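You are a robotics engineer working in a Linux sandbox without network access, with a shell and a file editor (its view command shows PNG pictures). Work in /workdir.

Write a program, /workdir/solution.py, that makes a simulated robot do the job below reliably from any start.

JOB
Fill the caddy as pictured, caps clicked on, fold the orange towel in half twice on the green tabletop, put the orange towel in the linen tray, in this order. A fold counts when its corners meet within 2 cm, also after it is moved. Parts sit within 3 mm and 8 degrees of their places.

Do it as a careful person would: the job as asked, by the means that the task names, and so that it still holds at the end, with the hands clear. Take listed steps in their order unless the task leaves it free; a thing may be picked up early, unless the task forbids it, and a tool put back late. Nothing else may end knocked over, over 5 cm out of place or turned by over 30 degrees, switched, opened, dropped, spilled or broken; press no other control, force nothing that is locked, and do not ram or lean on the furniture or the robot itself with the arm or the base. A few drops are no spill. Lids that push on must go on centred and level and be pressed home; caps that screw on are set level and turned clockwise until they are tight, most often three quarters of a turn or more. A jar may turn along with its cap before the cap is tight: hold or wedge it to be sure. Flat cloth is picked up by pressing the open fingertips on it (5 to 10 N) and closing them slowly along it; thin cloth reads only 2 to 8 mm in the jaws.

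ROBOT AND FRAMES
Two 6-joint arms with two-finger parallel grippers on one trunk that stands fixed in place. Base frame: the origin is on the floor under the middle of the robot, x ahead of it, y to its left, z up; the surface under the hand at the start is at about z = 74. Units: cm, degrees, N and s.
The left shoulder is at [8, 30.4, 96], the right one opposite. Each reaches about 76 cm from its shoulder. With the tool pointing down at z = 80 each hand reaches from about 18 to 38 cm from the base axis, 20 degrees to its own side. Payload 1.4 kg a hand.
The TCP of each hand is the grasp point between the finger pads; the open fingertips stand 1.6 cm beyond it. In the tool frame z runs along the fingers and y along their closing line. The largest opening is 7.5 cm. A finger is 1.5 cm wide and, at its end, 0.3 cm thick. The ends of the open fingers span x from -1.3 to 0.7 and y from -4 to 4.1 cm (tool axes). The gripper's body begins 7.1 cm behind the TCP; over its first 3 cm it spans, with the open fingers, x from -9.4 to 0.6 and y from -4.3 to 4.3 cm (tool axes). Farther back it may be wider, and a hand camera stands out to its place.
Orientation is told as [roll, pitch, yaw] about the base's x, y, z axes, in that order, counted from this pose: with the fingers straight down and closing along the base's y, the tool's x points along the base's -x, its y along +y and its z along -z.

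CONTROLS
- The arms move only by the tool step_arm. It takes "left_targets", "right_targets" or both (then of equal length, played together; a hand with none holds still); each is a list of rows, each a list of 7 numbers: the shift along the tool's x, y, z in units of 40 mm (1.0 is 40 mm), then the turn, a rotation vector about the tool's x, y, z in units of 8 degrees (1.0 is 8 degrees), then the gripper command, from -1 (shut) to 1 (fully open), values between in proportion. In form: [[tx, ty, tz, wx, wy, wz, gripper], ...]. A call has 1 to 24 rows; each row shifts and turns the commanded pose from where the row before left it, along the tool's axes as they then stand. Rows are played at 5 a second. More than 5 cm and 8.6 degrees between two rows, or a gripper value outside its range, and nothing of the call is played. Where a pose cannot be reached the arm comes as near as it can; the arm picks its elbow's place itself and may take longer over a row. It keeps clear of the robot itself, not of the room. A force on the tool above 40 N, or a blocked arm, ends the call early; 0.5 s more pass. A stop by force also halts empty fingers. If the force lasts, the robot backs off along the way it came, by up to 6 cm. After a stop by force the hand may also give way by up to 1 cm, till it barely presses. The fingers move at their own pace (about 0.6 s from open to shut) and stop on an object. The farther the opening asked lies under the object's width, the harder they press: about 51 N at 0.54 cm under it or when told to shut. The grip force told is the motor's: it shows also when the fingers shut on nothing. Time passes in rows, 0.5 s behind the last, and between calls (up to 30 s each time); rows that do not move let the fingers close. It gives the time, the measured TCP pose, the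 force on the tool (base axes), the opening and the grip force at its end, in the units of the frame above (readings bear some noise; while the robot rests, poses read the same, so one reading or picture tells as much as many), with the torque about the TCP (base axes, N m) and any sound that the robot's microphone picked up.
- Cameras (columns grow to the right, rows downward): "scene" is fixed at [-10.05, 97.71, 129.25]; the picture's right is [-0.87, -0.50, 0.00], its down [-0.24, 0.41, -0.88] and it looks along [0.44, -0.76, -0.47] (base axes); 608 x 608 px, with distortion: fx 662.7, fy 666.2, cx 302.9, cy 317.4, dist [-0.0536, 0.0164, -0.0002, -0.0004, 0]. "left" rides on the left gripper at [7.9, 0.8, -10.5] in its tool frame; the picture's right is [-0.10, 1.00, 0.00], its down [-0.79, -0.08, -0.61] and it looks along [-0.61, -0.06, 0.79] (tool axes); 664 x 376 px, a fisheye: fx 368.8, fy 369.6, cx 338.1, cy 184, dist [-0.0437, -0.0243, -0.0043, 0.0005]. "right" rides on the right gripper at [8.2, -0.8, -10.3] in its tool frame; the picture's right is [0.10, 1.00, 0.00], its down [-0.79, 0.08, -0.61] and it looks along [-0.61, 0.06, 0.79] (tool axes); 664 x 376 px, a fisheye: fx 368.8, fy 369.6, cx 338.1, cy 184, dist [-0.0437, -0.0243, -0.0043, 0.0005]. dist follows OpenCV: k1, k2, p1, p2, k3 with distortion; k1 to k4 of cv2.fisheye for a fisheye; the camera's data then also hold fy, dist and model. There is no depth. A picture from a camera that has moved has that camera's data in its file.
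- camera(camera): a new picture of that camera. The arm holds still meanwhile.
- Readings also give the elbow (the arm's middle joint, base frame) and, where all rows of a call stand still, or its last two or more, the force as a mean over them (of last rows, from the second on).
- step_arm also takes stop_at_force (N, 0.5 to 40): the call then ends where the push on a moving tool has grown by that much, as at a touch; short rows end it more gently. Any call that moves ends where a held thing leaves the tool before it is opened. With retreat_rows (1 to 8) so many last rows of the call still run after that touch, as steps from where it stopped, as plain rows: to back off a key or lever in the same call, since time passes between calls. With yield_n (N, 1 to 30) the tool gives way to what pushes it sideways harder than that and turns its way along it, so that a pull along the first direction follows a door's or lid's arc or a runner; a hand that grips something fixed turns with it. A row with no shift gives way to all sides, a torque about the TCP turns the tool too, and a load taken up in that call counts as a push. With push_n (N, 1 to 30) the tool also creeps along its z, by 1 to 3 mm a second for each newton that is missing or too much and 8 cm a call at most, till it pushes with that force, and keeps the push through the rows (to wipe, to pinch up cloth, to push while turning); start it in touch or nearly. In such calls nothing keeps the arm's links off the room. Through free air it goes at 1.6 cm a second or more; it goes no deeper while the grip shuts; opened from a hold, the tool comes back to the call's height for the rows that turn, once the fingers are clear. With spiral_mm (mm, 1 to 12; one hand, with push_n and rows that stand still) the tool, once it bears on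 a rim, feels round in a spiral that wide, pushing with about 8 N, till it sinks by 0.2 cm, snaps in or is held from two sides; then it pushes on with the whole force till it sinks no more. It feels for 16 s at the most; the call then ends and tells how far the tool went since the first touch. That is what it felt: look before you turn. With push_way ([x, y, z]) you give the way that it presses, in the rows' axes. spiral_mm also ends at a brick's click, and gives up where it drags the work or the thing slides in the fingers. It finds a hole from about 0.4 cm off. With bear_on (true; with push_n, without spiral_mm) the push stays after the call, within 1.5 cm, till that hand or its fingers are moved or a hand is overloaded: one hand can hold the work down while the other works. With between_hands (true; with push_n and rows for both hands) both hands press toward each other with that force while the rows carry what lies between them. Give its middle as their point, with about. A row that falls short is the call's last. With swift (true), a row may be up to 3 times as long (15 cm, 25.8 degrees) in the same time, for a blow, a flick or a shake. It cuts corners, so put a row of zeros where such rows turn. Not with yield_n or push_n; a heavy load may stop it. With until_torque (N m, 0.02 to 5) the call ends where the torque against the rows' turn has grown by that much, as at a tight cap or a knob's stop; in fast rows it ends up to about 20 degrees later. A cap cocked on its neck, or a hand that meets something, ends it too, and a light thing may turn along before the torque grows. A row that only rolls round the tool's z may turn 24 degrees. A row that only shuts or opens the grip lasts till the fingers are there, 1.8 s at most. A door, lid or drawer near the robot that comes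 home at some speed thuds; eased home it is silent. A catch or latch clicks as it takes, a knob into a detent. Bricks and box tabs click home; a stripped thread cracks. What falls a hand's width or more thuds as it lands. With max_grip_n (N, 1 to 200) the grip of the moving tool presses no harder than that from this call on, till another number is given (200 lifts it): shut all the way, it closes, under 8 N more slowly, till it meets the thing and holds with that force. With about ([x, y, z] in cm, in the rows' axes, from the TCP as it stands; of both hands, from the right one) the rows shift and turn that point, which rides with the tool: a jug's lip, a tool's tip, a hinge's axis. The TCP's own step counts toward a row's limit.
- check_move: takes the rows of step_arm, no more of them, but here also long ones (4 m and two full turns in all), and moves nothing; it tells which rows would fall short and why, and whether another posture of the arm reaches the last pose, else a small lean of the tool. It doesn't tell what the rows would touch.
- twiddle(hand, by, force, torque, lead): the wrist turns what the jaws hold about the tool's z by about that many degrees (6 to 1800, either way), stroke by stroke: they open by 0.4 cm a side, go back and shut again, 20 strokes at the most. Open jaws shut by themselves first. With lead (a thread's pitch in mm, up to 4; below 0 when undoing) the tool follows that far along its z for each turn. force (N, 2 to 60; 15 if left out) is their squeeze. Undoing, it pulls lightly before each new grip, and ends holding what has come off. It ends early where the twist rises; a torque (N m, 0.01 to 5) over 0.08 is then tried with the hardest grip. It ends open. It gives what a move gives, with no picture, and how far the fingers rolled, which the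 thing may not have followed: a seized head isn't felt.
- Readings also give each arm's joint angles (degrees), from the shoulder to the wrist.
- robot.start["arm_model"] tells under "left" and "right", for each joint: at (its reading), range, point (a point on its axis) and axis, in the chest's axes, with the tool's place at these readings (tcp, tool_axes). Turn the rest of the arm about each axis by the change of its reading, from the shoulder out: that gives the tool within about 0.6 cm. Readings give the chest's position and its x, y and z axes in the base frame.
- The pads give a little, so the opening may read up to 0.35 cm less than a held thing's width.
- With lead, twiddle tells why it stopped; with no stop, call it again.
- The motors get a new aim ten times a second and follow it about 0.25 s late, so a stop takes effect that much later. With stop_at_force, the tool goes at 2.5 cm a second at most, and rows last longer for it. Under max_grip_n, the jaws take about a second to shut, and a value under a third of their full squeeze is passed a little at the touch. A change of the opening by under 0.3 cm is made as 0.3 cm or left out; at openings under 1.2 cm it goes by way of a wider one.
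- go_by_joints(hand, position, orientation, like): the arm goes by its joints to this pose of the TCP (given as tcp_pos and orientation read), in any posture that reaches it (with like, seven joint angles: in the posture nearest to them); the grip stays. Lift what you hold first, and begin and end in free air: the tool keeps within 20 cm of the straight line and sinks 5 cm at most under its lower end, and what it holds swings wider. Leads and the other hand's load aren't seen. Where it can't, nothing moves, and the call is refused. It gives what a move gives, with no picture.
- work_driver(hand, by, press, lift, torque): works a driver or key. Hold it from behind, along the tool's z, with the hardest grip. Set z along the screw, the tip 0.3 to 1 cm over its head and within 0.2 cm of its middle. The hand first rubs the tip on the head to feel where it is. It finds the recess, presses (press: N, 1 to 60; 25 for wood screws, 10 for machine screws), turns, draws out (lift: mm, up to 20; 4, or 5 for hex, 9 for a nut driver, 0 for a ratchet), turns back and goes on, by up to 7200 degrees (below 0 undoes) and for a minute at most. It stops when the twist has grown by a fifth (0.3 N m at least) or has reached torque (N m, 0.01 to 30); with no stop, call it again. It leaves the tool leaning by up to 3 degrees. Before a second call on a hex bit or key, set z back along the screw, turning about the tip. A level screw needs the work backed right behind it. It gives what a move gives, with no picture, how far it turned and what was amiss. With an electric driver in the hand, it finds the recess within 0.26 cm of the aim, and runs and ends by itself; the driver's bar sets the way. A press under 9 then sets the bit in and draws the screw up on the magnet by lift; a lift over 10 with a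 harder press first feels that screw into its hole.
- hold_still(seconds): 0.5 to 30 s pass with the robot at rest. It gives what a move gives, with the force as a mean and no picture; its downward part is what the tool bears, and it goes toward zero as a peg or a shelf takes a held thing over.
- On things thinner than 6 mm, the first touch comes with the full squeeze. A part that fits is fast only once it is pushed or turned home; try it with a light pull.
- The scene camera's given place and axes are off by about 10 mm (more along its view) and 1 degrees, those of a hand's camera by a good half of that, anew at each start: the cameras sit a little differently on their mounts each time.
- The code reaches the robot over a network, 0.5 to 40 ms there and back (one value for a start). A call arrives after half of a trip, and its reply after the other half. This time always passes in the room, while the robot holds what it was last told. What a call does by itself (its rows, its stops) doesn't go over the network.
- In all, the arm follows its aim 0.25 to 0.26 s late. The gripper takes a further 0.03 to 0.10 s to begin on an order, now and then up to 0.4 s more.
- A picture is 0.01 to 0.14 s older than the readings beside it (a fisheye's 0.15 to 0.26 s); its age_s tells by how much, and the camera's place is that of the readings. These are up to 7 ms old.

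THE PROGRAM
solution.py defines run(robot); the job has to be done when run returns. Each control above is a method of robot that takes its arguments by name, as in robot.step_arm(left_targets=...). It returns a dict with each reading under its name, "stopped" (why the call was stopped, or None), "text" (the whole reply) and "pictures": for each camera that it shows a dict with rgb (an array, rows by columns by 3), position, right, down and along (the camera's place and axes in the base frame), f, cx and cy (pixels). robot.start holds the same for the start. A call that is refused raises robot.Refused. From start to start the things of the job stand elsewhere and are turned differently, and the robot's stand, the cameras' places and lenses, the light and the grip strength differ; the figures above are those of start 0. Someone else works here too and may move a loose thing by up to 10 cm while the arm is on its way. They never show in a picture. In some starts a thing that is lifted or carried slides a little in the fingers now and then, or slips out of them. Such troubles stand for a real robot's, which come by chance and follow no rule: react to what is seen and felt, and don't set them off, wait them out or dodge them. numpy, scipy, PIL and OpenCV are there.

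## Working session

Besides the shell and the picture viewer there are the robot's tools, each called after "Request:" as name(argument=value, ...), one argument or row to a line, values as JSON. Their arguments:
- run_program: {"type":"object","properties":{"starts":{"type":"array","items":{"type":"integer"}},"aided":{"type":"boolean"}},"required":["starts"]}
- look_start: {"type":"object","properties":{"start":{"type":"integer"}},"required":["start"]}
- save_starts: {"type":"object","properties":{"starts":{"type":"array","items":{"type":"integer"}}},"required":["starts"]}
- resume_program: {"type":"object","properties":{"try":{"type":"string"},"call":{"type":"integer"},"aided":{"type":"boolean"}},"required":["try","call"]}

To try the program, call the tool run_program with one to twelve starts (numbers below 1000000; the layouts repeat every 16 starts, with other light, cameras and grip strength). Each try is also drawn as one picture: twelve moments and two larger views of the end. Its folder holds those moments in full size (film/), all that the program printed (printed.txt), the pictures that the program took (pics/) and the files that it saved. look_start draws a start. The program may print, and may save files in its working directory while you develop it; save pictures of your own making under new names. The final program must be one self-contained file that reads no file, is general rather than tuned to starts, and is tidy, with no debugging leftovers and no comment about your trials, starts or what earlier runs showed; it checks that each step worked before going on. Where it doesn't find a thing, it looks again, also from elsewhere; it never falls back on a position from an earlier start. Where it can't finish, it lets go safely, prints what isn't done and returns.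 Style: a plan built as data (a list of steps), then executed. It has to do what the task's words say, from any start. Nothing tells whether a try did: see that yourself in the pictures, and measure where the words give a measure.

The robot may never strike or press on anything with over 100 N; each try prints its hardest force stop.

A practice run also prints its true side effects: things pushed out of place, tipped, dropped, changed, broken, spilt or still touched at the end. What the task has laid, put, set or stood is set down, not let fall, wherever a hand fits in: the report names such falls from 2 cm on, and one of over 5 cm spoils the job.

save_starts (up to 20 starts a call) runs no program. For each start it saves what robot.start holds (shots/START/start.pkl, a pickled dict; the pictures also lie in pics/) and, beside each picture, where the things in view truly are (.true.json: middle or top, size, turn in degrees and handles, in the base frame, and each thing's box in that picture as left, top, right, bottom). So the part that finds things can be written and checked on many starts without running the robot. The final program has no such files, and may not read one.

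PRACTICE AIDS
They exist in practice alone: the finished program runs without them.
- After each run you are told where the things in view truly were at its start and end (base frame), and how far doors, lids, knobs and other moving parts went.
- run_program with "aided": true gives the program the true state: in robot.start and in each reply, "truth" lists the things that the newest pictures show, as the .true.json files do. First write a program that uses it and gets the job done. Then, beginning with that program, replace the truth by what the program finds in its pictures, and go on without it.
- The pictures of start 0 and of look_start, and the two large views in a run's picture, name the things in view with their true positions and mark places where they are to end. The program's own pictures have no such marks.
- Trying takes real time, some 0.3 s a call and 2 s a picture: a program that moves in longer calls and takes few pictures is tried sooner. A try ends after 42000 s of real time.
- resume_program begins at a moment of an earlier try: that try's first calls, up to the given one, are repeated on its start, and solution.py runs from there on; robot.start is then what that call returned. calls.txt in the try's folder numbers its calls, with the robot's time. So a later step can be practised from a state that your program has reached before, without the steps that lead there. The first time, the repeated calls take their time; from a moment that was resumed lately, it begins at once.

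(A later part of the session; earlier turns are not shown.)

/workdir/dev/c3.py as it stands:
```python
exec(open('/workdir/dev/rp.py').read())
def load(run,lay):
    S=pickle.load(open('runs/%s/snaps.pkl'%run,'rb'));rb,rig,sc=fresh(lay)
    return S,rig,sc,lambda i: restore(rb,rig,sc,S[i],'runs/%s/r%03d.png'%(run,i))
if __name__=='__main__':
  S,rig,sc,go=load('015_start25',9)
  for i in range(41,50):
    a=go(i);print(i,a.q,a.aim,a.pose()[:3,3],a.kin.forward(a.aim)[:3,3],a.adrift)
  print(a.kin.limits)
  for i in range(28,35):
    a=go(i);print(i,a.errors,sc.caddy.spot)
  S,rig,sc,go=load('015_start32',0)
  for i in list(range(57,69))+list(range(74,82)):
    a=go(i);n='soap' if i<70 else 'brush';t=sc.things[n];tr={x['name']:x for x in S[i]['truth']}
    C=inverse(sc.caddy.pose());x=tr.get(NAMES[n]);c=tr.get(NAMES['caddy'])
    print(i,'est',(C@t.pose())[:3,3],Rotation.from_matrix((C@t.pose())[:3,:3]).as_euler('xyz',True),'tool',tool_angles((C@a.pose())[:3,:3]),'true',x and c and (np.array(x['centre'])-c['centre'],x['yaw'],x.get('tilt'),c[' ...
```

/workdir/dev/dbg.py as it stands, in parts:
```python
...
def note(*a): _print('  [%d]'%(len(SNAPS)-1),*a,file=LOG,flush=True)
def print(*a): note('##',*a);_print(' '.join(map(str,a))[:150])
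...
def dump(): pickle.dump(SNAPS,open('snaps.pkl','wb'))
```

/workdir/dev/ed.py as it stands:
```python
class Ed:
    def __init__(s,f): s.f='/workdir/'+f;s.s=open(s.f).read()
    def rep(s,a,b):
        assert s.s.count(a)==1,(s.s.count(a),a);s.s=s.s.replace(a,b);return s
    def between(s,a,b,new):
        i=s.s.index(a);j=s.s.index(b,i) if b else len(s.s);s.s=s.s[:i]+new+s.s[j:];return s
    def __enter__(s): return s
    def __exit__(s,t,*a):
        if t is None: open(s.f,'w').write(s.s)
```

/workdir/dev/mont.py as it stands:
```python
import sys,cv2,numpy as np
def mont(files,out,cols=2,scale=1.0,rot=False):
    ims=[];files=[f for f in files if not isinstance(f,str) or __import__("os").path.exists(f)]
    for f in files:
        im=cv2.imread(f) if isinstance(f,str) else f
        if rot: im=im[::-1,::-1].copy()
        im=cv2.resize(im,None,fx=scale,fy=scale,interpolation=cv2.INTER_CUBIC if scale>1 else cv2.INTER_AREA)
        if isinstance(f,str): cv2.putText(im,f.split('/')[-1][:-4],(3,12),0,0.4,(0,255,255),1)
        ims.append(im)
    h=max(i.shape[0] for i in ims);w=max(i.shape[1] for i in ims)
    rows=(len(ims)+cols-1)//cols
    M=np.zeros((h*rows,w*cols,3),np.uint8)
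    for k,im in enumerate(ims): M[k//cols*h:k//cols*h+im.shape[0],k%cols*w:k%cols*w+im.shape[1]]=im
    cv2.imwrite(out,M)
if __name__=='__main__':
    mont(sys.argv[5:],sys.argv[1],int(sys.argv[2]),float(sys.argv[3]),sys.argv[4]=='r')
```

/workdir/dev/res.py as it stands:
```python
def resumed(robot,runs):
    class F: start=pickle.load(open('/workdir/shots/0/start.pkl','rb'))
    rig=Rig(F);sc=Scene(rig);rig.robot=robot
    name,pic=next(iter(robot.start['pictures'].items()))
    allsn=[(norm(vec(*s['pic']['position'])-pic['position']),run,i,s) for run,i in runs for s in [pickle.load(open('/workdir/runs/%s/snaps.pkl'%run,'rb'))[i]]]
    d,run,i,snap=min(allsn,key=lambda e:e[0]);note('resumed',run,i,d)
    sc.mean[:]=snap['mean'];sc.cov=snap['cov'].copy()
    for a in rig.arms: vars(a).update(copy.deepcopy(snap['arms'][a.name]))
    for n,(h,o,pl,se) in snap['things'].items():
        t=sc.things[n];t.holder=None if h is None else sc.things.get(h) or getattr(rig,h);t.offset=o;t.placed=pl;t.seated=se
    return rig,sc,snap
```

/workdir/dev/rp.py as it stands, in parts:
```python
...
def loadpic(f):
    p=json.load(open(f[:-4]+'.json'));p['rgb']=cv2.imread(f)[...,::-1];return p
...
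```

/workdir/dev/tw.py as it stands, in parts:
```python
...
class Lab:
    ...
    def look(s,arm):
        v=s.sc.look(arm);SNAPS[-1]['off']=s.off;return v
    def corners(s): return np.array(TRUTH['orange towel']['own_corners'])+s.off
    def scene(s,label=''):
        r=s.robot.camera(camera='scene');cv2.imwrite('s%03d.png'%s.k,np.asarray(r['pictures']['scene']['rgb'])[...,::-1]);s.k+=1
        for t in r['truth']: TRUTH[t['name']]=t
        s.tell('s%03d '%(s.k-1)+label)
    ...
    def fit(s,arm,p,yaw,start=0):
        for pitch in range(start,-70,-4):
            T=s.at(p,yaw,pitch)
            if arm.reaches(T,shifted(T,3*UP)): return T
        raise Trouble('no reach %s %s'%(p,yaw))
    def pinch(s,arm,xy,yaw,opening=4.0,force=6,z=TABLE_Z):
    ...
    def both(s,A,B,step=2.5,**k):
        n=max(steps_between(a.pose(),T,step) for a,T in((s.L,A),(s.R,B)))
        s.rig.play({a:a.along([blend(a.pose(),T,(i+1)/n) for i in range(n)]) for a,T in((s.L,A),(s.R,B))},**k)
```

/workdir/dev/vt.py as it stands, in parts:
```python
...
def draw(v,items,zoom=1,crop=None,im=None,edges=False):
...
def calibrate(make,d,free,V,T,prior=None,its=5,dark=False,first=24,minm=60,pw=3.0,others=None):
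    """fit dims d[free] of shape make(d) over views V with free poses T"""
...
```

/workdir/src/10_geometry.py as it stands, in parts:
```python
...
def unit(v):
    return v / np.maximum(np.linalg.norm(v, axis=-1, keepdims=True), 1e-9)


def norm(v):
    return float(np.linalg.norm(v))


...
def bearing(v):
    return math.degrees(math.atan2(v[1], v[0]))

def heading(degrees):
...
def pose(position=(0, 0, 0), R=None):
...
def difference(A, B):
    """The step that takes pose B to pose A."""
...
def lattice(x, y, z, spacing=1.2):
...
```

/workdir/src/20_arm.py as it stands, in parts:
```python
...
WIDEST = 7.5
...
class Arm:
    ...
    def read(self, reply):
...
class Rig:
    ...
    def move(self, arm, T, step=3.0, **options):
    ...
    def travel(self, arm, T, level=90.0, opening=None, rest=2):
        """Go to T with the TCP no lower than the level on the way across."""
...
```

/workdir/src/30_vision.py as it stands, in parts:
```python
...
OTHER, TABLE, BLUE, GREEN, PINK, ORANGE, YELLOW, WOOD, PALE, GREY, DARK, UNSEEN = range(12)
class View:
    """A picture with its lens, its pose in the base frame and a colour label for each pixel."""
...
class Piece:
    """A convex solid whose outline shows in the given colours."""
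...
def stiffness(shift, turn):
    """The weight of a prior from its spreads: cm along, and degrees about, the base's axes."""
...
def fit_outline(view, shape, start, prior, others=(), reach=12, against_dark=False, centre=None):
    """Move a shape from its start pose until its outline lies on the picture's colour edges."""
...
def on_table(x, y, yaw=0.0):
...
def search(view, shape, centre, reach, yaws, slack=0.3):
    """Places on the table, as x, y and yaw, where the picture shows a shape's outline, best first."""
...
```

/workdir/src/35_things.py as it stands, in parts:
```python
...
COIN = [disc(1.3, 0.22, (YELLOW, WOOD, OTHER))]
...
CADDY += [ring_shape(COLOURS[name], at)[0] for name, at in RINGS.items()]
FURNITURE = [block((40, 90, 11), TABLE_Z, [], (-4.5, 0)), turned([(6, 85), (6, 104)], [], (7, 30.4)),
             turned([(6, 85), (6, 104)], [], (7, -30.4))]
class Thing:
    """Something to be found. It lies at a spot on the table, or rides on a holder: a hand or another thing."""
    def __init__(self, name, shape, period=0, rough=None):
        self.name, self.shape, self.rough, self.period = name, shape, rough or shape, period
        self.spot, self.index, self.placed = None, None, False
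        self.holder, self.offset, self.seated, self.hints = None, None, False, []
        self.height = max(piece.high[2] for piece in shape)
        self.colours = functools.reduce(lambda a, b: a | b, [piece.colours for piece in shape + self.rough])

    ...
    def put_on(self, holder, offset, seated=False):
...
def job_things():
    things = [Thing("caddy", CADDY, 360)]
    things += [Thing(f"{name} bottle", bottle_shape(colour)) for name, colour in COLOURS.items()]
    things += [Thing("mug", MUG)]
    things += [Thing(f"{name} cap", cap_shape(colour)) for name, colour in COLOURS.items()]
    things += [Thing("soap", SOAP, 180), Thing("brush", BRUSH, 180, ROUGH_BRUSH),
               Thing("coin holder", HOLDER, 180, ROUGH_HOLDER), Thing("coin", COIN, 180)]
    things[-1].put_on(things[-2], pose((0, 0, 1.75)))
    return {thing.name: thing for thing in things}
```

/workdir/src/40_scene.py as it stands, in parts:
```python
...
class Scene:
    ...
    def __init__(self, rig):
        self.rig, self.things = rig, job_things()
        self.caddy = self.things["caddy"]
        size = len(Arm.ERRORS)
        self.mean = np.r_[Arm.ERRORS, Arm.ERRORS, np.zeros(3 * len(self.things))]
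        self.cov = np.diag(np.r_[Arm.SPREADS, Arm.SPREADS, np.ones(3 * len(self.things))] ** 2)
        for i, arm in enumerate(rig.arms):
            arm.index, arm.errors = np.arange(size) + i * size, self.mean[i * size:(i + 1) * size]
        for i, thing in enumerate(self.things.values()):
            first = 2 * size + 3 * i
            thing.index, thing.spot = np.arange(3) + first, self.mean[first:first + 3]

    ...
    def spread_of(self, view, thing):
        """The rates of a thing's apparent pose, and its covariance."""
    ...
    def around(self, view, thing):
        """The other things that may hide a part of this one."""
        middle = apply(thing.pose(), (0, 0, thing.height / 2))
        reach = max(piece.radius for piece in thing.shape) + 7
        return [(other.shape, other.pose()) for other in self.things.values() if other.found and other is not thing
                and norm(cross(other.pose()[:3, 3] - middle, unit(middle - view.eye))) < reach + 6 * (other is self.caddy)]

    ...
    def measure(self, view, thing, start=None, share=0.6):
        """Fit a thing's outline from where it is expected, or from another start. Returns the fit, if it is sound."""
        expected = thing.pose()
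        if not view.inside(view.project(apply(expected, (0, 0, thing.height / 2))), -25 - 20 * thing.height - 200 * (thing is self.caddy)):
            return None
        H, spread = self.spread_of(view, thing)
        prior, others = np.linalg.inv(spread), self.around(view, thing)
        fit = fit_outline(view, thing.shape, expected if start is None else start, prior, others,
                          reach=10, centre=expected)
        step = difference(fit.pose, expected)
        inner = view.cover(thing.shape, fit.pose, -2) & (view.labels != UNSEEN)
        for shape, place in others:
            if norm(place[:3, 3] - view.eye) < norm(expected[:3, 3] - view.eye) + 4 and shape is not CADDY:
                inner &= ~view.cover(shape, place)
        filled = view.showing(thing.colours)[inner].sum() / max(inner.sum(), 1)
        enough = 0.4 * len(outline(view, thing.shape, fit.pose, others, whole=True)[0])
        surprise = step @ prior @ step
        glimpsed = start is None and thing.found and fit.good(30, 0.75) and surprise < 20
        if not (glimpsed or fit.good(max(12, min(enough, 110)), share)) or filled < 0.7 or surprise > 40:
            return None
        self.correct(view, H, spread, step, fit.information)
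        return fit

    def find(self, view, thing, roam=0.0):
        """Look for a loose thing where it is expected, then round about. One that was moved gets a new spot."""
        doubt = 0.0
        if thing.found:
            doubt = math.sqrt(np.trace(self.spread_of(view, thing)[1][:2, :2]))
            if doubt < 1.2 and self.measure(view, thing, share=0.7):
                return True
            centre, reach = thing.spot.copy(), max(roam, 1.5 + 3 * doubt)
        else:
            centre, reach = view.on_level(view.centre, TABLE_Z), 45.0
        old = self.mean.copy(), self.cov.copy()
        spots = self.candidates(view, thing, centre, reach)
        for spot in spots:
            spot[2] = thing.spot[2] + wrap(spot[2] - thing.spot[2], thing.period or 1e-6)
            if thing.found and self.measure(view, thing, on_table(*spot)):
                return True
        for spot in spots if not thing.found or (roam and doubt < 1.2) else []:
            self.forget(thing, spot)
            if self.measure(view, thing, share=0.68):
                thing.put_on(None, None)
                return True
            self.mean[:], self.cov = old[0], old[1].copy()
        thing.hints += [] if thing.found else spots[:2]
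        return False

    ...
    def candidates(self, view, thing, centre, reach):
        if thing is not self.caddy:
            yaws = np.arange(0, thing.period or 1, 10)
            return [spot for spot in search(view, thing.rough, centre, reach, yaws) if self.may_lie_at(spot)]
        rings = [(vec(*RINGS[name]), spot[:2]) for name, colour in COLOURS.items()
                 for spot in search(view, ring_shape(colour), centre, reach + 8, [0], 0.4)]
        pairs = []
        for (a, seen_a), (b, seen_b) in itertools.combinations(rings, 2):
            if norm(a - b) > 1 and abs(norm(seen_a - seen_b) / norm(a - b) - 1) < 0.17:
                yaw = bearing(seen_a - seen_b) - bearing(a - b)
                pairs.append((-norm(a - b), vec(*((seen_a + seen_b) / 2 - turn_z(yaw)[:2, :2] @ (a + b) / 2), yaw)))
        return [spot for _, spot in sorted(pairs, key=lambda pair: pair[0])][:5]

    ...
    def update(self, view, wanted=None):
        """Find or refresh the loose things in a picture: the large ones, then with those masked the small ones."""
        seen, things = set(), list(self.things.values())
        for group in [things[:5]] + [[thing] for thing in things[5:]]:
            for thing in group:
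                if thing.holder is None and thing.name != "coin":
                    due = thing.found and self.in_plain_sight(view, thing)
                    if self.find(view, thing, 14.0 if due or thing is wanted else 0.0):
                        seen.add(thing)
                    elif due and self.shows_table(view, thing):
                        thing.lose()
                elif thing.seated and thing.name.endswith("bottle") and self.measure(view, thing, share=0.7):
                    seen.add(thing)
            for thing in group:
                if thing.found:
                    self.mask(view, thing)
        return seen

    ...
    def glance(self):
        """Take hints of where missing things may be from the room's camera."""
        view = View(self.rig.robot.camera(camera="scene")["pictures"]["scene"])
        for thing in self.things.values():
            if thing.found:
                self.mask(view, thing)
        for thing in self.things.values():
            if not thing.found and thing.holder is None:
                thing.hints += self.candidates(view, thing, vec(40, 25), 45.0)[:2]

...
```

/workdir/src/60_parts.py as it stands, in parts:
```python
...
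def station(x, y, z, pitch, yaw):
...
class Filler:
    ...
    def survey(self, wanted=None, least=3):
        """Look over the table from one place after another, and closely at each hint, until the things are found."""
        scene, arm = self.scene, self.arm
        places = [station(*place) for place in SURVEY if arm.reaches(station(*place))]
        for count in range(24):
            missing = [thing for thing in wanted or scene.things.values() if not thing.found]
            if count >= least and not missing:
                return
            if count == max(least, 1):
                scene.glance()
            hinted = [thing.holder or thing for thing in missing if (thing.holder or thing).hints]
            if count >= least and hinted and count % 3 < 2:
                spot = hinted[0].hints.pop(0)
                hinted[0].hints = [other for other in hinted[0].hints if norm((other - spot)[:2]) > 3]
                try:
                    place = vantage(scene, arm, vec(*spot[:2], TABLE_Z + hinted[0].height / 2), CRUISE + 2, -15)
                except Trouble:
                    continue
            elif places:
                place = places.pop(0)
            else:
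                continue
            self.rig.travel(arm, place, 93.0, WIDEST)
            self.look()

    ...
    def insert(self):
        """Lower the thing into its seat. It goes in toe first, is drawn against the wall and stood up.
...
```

View /workdir/v/m.png

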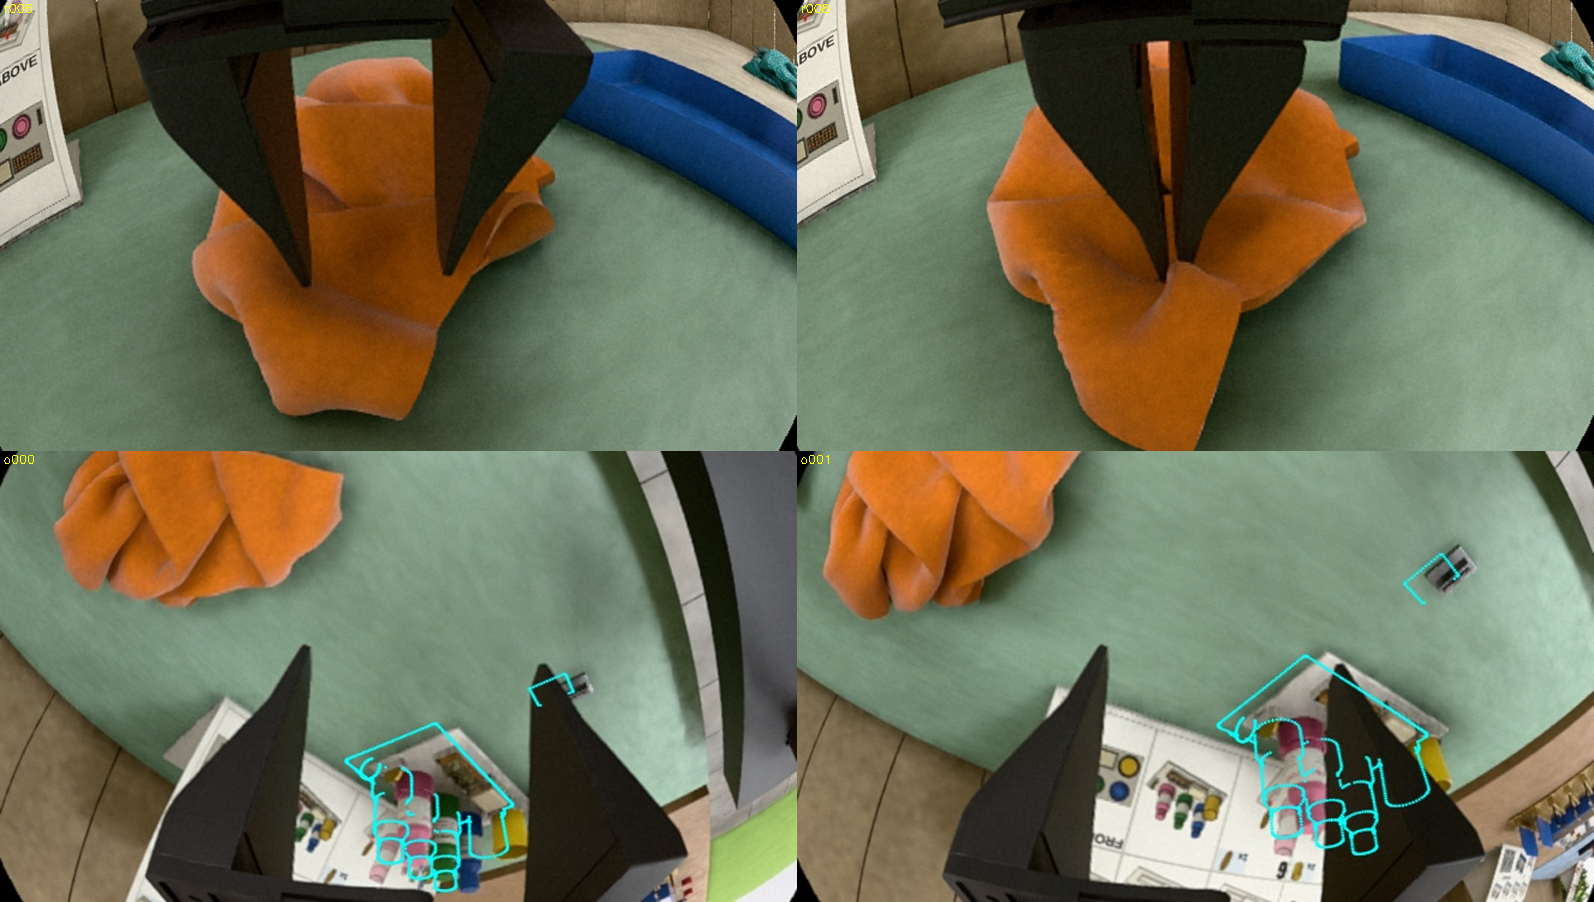

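```bash
cd /workdir && cat > dev/d3.py <<'EOF'
exec(open('/workdir/dev/c3.py').read().split("if __name__")[0])
S,rig,sc,go=load('021_start19',3)
a=go(0);ims=[]
def step(i):
    m,c=sc.mean.copy(),sc.cov.copy();a=go(i);sc.mean[:]=m;sc.cov=c;return sc.look(a)
for i in range(3):
    v=step(i)
    for n in ('pink bottle','green bottle','blue bottle','mug','caddy','coin holder'):
        t=sc.things[n];H,sp=sc.spread_of(v,t);e=t.pose()
        f=fit_outline(v,t.shape,e,np.linalg.inv(sp),sc.around(v,t),reach=40)
        r=sc.measure(v,t,f.pose)
        print(i,n,np.sqrt(np.diag(sp))[:3],f.matched,round(f.share,2),difference(f.pose,e)[:3],bool(r))
    ims.append(draw(v,[(t.shape,t.pose()) for t in sc.things.values()]))
print(a.errors)
mont(ims,'v/m.png',2,1.2)
EOF
python3 dev/d3.py
```

```text
0 pink bottle [2.28 2.16 2.51] 27 0.26 [-1.72  2.44  1.11] False
0 green bottle [2.43 2.19 2.73] 42 0.4 [-2.26  2.16  1.42] False
0 blue bottle [2.59 2.23 2.97] 21 0.22 [-2.95  2.05  1.17] False
0 mug [2.59 2.05 2.79] 32 0.71 [-2.72  1.45  0.57] True
0 caddy [0.43 0.79 0.45] 149 0.91 [ 0.17  0.45 -0.15] True
0 coin holder [0.18 0.53 0.49] 13 0.72 [ 0.14  0.29 -0.18] False
1 pink bottle [0.52 0.56 0.57] 30 0.53 [ 0.2  -0.04 -0.16] False
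1 green bottle [0.54 0.62 0.6 ] 0 0.0 [0. 0. 0.] False
1 blue bottle [0.57 0.7  0.64] 0 0.0 [0. 0. 0.] False
1 mug [0.5  0.58 0.57] 15 0.88 [ 0.25 -0.06  0.03] False
1 caddy [0.43 0.47 0.49] 149 0.93 [ 0.06 -0.24 -0.01] True
1 coin holder [0.14 0.34 0.36] 34 0.89 [-0.08 -0.    0.  ] True
2 pink bottle [0.7  0.89 0.76] 9 0.47 [-0.91  0.19 -0.14] False
2 green bottle [0.75 1.01 0.82] 0 0.0 [0. 0. 0.] False
2 blue bottle [0.79 1.15 0.88] 0 0.0 [0. 0. 0.] False
2 mug [0.7  0.83 0.76] 0 0.0 [0. 0. 0.] False
2 caddy [0.62 0.57 0.65] 143 1.0 [-0.53  0.25  0.13] True
2 coin holder [0.11 0.74 0.51] 32 0.82 [-0.12 -0.23  0.2 ] False
[ 0.53 -0.79  0.71 -0.61 -0.2  -0.27 -0.82  0.07  0.07 -0.08  1.43  1.92  0.04  0.06  0.46 -0.04  0.01 -0.01 -0.12  0.19  0.13]
```

```bash
cd /workdir && python3 - <<'EOF'
import sys;sys.path.insert(0,'dev')
from ed import Ed
with Ed('src/40_scene.py') as e:
    e.rep('''        spots = self.candidates(view, thing, centre, reach)
        for spot in spots:
''','''        spots = self.candidates(view, thing, centre, reach)
        if doubt > 1.2 and thing.large:
            spots += sorted(centre + lattice((-6, 6), (-6, 6), (0, 0), 1.5), key=lambda spot: norm(spot - centre))
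        for spot in spots:
''')
with Ed('src/35_things.py') as e:
    e.rep('''        self.height = max(piece.high[2] for piece in shape)
''','''        self.height, self.large = max(piece.high[2] for piece in shape), shape[0].radius > 10
''')
EOF
cat > dev/d3.py <<'EOF'
exec(open('/workdir/dev/c3.py').read().split("if __name__")[0])
S,rig,sc,go=load('021_start19',3)
a=go(0);ims=[]
def step(i):
    m,c=sc.mean.copy(),sc.cov.copy();a=go(i);sc.mean[:]=m;sc.cov=c;return sc.look(a)
for i in range(3):
    v=step(i);t=time.time();print([t.name for t in sc.update(v)],time.time()-t)
print(a.errors)
V=[step(i) for i in (3,4,5,11,12)]+[View(loadpic('runs/004_start0/pics/%03d_right.png'%k)) for k in (2,4,9,14,30,34)]
def make(d):
    pts=[]
    for z,hx,hy,r in ((0,d['bx'],d['by'],d['br']),(d['h'],d['tx'],d['ty'],d['tr'])):
        for k,(sx,sy) in enumerate(((1,1),(-1,1),(-1,-1),(1,-1))):
            pts+=[(sx*(hx-r)+r*np.cos(t),sy*(hy-r)+r*np.sin(t),z) for t in np.radians(90*k+np.linspace(0,90,5))]
    return [Piece(pts,[BLUE],0.6)]
d=dict(bx=15.2,by=10.2,br=1,tx=15.5,ty=10.5,tr=1,h=4.5)
T=[on_table(37.9,-48.2,-2)]*5+[on_table(37,-36.2,-8)]*6
d,fs=calibrate(make,d,['bx','by','br','tr','h'],V,T,first=60,prior=stiffness(2,3),its=6)
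print([(f.matched,round(f.share,2)) for f in fs]);print(np.array([t[:3,3] for t in T]))
mont([draw(v,[(make(d),t)]) for v,t in zip(V,T)][:9],'v/m.png',3,0.8)
EOF
python3 dev/d3.py
```

```text
['blue bottle', 'caddy', 'green bottle'] 0.6122047901153564
['coin holder', 'caddy'] 0.21033215522766113
['caddy'] 0.19763779640197754
[ 0.53 -0.79  0.71 -0.59 -0.2  -0.26 -0.67  0.07  0.03 -0.06  1.58  2.08  0.04  0.06  0.46 -0.04  0.01 -0.01 -0.11  0.13  0.11]
{'bx': 15.3, 'by': 10.257, 'br': 0.941, 'tr': 1.496, 'h': 4.315} rms 0.232 6
{'bx': 15.302, 'by': 10.256, 'br': 0.942, 'tr': 1.496, 'h': 4.317} rms 0.232 6
[(72, 1.0), (76, 1.0), (45, 1.0), (81, 1.0), (54, 1.0), (57, np.float64(0.95)), (51, np.float64(0.98)), (55, np.float64(0.92)), (71, 1.0), (68, np.float64(0.99)), (85, 1.0)]
[[ 37.42 -48.83  73.48]
 [ 37.08 -49.25  73.57]
 [ 36.8  -49.28  73.49]
 [ 37.21 -48.69  73.89]
 [ 36.5  -48.4   74.02]
 [ 35.61 -35.3   73.07]
 [ 35.13 -35.63  73.23]
 [ 35.97 -35.64  73.1 ]
 [ 36.22 -36.01  73.42]
 [ 36.29 -35.99  73.31]
 [ 37.21 -40.1   74.15]]
```

View /workdir/v/m.png

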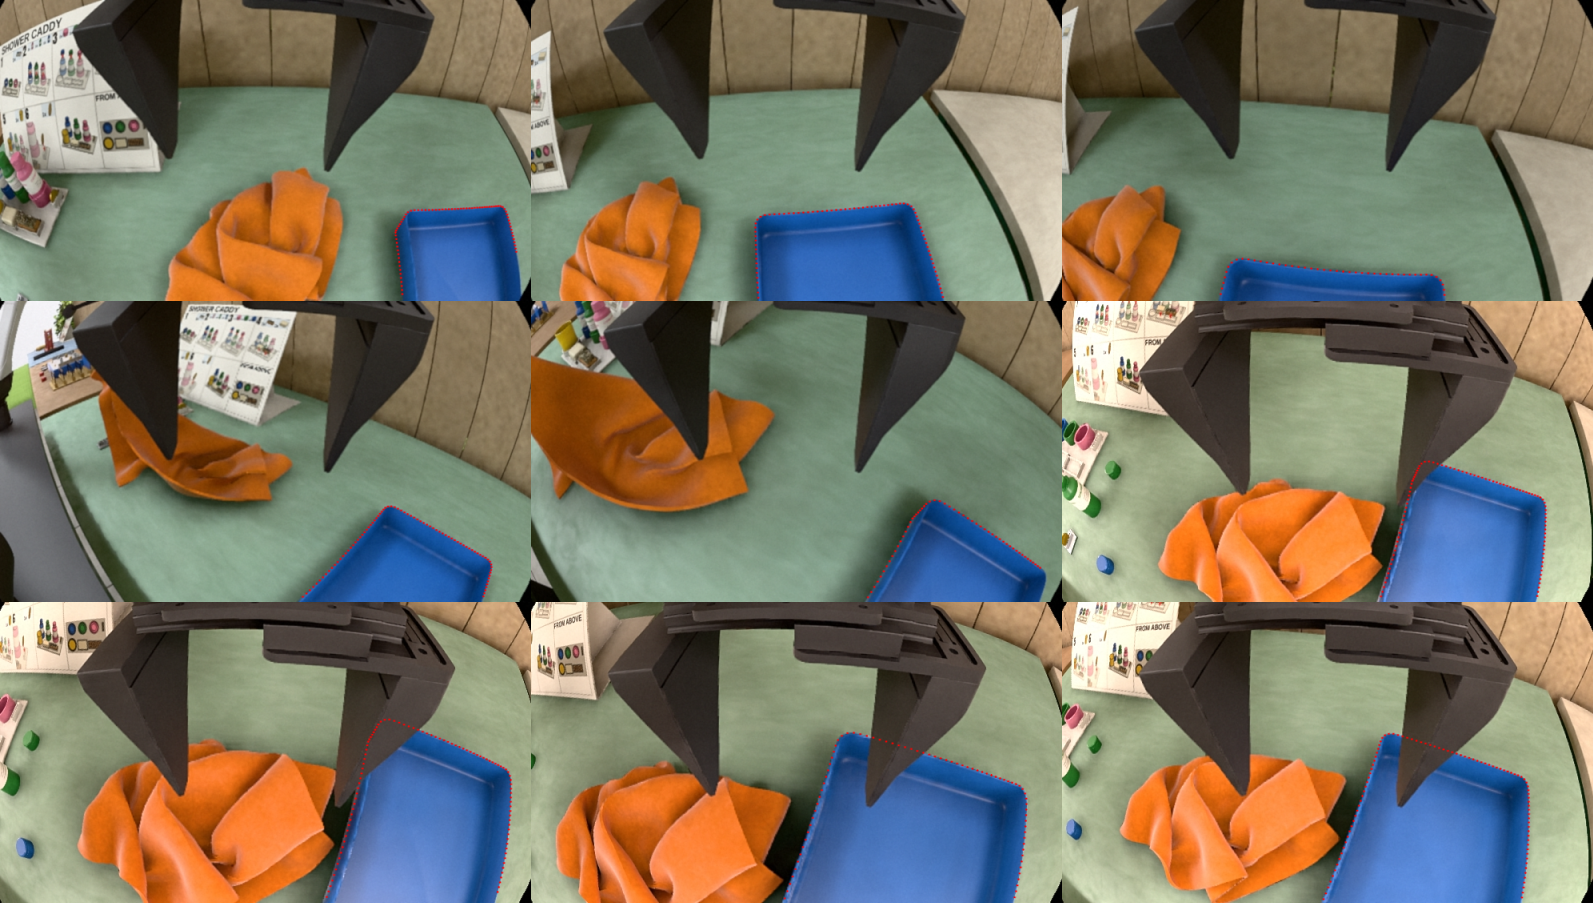

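```bash
cd /workdir && python3 - <<'EOF'
import sys;sys.path.insert(0,'dev')
from ed import Ed
with Ed('src/35_things.py') as e:
    e.rep('''FURNITURE = [''','''TRAY = [Piece([(x * (14 + r * math.cos(a)), y * (9 + r * math.sin(a)), z) for r, z in ((1.35, 0), (1.5, 4.4))
               for a in np.radians(range(0, 91, 22)) for x in (1, -1) for y in (1, -1)], [BLUE], 0.5)]
FURNITURE = [''')
    e.rep('''Thing("coin", COIN, 180)]
    things[-1].put_on(things[-2], pose((0, 0, 1.75)))''','''Thing("coin", COIN, 180), Thing("tray", TRAY, 180)]
    things[-2].put_on(things[-3], pose((0, 0, 1.75)))''')
with Ed('src/40_scene.py') as e:
    e.rep('''        self.caddy = self.things["caddy"]
''','''        self.caddy, self.tray = self.things["caddy"], self.things["tray"]
''')
    e.rep('''-25 - 20 * thing.height - 200 * (thing is self.caddy))''','''-25 - 20 * thing.height - 200 * thing.large)''')
    e.rep('''< reach + 6 * (other is self.caddy)]''','''< reach + 8 * other.large]''')
    e.rep('''        if thing is not self.caddy:
            yaws''','''        if thing is self.tray:
            return search(view, TRAY, centre, reach, np.arange(-90, 90, 8), 0.9)
        if thing is not self.caddy:
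            yaws''')
    e.rep('''                if thing.holder is None and thing.name != "coin":''','''                if thing.holder is None and thing.name != "coin" and (thing is not self.tray or view.arm is self.rig.right):''')
    e.rep('''            if not thing.found and thing.holder is None:
                thing.hints''','''            if not thing.found and thing.holder is None and thing is not self.tray:
                thing.hints''')
with Ed('src/60_parts.py') as e:
    e.rep('wanted or scene.things.values() if not thing.found]','wanted or scene.things.values() if not thing.found and thing is not scene.tray]')
for f in ('dev/res.py','dev/rp.py'):
  with Ed(f) as e:
    e.rep("sc.mean[:]=snap['mean'];sc.cov=snap['cov'].copy()","n=len(snap['mean']);sc.mean[:n]=snap['mean'];sc.cov[:n,:n]=snap['cov']")
EOF
cat > dev/d3.py <<'EOF'
exec(open('/workdir/dev/c3.py').read().split("if __name__")[0])
S,rig,sc,go=load('021_start19',3)
a=go(0);ims=[]
def step(i):
    m,c=sc.mean.copy(),sc.cov.copy();a=go(i);sc.mean[:]=m;sc.cov=c;return sc.look(a)
for i in (0,1,2,3,4,5,11,12):
    v=step(i);t=time.time();print([t.name for t in sc.update(v)],round(time.time()-t,2),sc.tray.spot)
print(a.errors)
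EOF
python3 dev/d3.py
cat > dev/e14.py <<'EOF'
def run(robot):
    b=Lab(robot);rig,sc,L,R=b.rig,b.sc,b.L,b.R
    try:
        rig.travel(L,station(30,44,99,-10,0),93,WIDEST)
        for st in ((32,-8,96,-5,50),(36,0,92,-10,30),(28,-30,100,5,-20),(32,-45,95,10,0)):
            rig.travel(R,station(*st),93,WIDEST);note([t.name for t in sc.update(b.look(R))],sc.tray.spot)
        b.scene();C=b.corners();m=C.mean(axis=0)
        rig.travel(R,station(26,-36,100,-20,40),93)
        d=unit((m-C[3])*(1,1,0));b.pinch(L,C[3]+0.3*d,bearing(d))
        y0=bearing(d);x=min(m[0],44)
        rig.move(L,b.fit(L,(x,m[1]+6,100),y0),2.5)
        rig.move(L,b.fit(L,(x,m[1]+10,114),y0),2.5)
        rig.move(L,b.fit(L,(x-8,m[1]+28,90),y0),2.5);b.look(R);b.scene()
        C=b.corners();b.pinch(R,C[2]+2.0*heading(50),50)
        b.both(b.fit(L,(40,8,104),-40),b.fit(R,(40,-24,104),40),rest=5);b.scene();b.look(L);b.look(R)
        for w in (36,38,40,42):
            b.both(b.fit(L,(40,-8+w/2,104),-40),b.fit(R,(40,-8-w/2,104),40),rest=3);b.scene(str(w));note(L.force,R.force);b.look(L);b.look(R)
    except Trouble as e: print('TROUBLE',e)
    finally: dump()
EOF
dev/build.sh dev/dbg.py dev/res.py dev/tw.py dev/e14.py
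```

```text
['blue bottle', 'caddy', 'green bottle'] 0.9 [0. 0. 0.]
['coin holder', 'caddy'] 0.51 [0. 0. 0.]
['caddy'] 0.3 [0. 0. 0.]
['caddy', 'green bottle'] 0.78 [0. 0. 0.]
[] 0.39 [0. 0. 0.]
[] 0.21 [0. 0. 0.]
[] 0.53 [0. 0. 0.]
[] 0.5 [0. 0. 0.]
[ 0.53 -0.8   0.72 -0.67 -0.19 -0.39 -0.72 -0.03  0.22 -0.18  1.29  2.19  0.03  0.07  0.45  0.   -0.   -0.   -0.   -0.02 -0.  ]
```

Request:
resume_program(
  try="018_start19",
  call=321,
  aided=true,
)

```text
start 19: the program ran to its end; ended at 528 s after 53 calls; force stops 0; side effects: kit towel is still touched; picture: runs/022_start19/film.png
truly, at the start (base frame, cm): shampoo bottle middle [37.7, 28.3, 79.1], turned 106.0 degrees; shower gel bottle middle [30.6, 25.3, 79.1], turned -142.0 degrees; conditioner bottle middle [23.1, 5.9, 79.1], turned -79.0 degrees; tooth mug middle [50.5, 47.9, 77.5], turned 121.0 degrees; guest soap middle [30.7, 37.0, 75.1], turned -88.0 degrees; small nail brush middle [21.4, 41.3, 75.2], turned -54.0 degrees; shower coin middle [31.2, 18.2, 75.8], turned -92.0 degrees; blue bottle cap middle [21.6, 31.5, 75.0], turned -120.0 degrees; green bottle cap middle [22.4, 26.7, 75.0], turned 0.0 degrees; pink bottle cap middle [32.9, 11.2, 75.0], turned -81.0 degrees; orange towel middle [49.4, -18.9, 76.1], its own corners [[45.7, -14.4, 74.2], [60.3, -21.5, 74.3], [56.8, -29.7, 74.9], [37.4, -12.3, 74.3]], 25% lying open; green tabletop top [52.0, -11.0, 74.0], turned 90.0 degrees; kit basket top [37.2, -47.9, 74.4], turned -92.0 degrees; token holder middle [31.4, 18.2, 74.7], turned -92.0 degrees; shower caddy middle [50.0, 26.5, 75.7], turned -90.0 degrees; linen tray middle [37.2, -47.9, 76.2], turned -92.0 degrees
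truly, at the end (base frame, cm): shampoo bottle middle [53.3, 33.8, 79.9], turned 109.0 degrees; shower gel bottle middle [53.3, 27.6, 79.9], turned -134.0 degrees; conditioner bottle middle [53.4, 21.3, 79.9], turned -46.0 degrees; tooth mug middle [47.0, 34.3, 78.3], turned 111.0 degrees; guest soap middle [46.8, 28.2, 75.9], turned -90.0 degrees; small nail brush middle [46.8, 21.6, 76.1], turned -90.0 degrees; shower coin middle [53.3, 16.9, 76.1], turned -90.0 degrees; blue bottle cap middle [53.3, 33.8, 84.9], turned 110.0 degrees; green bottle cap middle [53.3, 27.6, 84.9], turned 106.0 degrees; pink bottle cap middle [53.4, 21.3, 84.9], turned -70.0 degrees; orange towel middle [42.6, 3.1, 81.8], its own corners [[31.4, 14.0, 76.5], [52.3, -8.8, 74.3], [41.8, -14.4, 74.3], [35.5, 13.8, 104.4]], 28% lying open; green tabletop top [52.0, -11.0, 74.0], turned 90.0 degrees; kit basket top [37.2, -47.9, 74.4], turned -92.0 degrees; token holder middle [31.3, 18.3, 74.7], turned -92.0 degrees; shower caddy middle [50.1, 26.6, 75.7], turned -90.0 degrees; linen tray middle [37.2, -47.9, 76.2], turned -92.0 degrees
```

```bash
cd /workdir; sed 's/  */ /g' runs/022_start19/log.txt | cut -c1-230|head -13; D=runs/022_start19; python3 dev/mont.py v/m.png 3 0.8 r $D/r00{2,3,5,6,7,8,9}.png $D/r01{0,1}.png
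```

```text
 [-1] resumed 018_start19 106 0.03316624790355597
 [0] ['green bottle', 'blue bottle', 'caddy'] [0. 0. 0.]
 [1] ['caddy', 'coin holder'] [0. 0. 0.]
 [2] ['tray', 'caddy'] [ 37.07 -48.42 -2.11]
 [3] ['tray'] [ 36.68 -48.54 -2.37]
 [3] s000 [[46.4, -14.7, 74.2], [61.0, -21.8, 74.3], [57.5, -30.0, 74.9], [38.1, -12.6, 74.3]] 80.2 0.25 L [30.42 43.95 97.33] 7.5 R [ 31.58 -44.87 93.38] 7.5
 [5] pinch [ 38.35 -12.78 74.3 ] [ -0. -12. -29.56] [ 38.34 -13.13 75.13] [ 38.27 -13.02 74.88] [-2.8 0.1 13.4] [ 38.85 -12.58 74.8 ] [-0.4 1.6 13.7] w 0.21
 [6] pinched [[46.4, -14.7, 74.2], [61.0, -21.8, 74.3], [57.5, -30.0, 74.9], [35.4, -10.0, 75.6]] 80.2 0.27 L [ 38.3 -12.4 76.37] 0.19 R [ 26.31 -35.62 98.57] 7.5
 [7] s001 [[31.0, -4.4, 74.3], [56.3, -16.0, 74.3], [49.1, -24.0, 74.3], [32.6, 7.2, 90.8]] 91.1 0.38 L [36.07 8.1 89.98] 0.17 R [ 26.25 -35.7 98.51] 7.5
 [9] pinch [ 50.37 -22.5 74.3 ] [ 0. 0. 50.] [ 50.28 -22.35 75.03] [ 50.22 -22.27 74.55] [ 1.3 1.3 13.5] [ 49.45 -21.77 74.56] [-3.6 0.9 12.7] w 0.0
 [10] pinched [[31.0, -4.4, 74.3], [56.6, -16.1, 74.3], [49.0, -25.1, 74.3], [32.4, 7.5, 90.7]] 91.0 0.39 L [36.06 8.11 89.99] 0.17 R [ 50.24 -22.63 76.69] 0.0
 [10] s002 [[33.0, 10.5, 76.1], [54.6, -13.0, 74.3], [44.6, -19.5, 74.3], [36.2, 8.3, 104.2]] 104.4 0.28 L [ 39.84 8.07 103.86] 0.17 R [ 39.72 -24.05 104.35] 0.0
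 [12] s003 36 [[32.6, 9.9, 76.2], [53.8, -11.3, 74.3], [43.6, -17.3, 74.3], [36.4, 10.3, 104.2]] 104.4 0.28 L [ 40.12 10.04 103.9 ] 0.17 R [ 40.01 -26.12 103.89] 0.0
```

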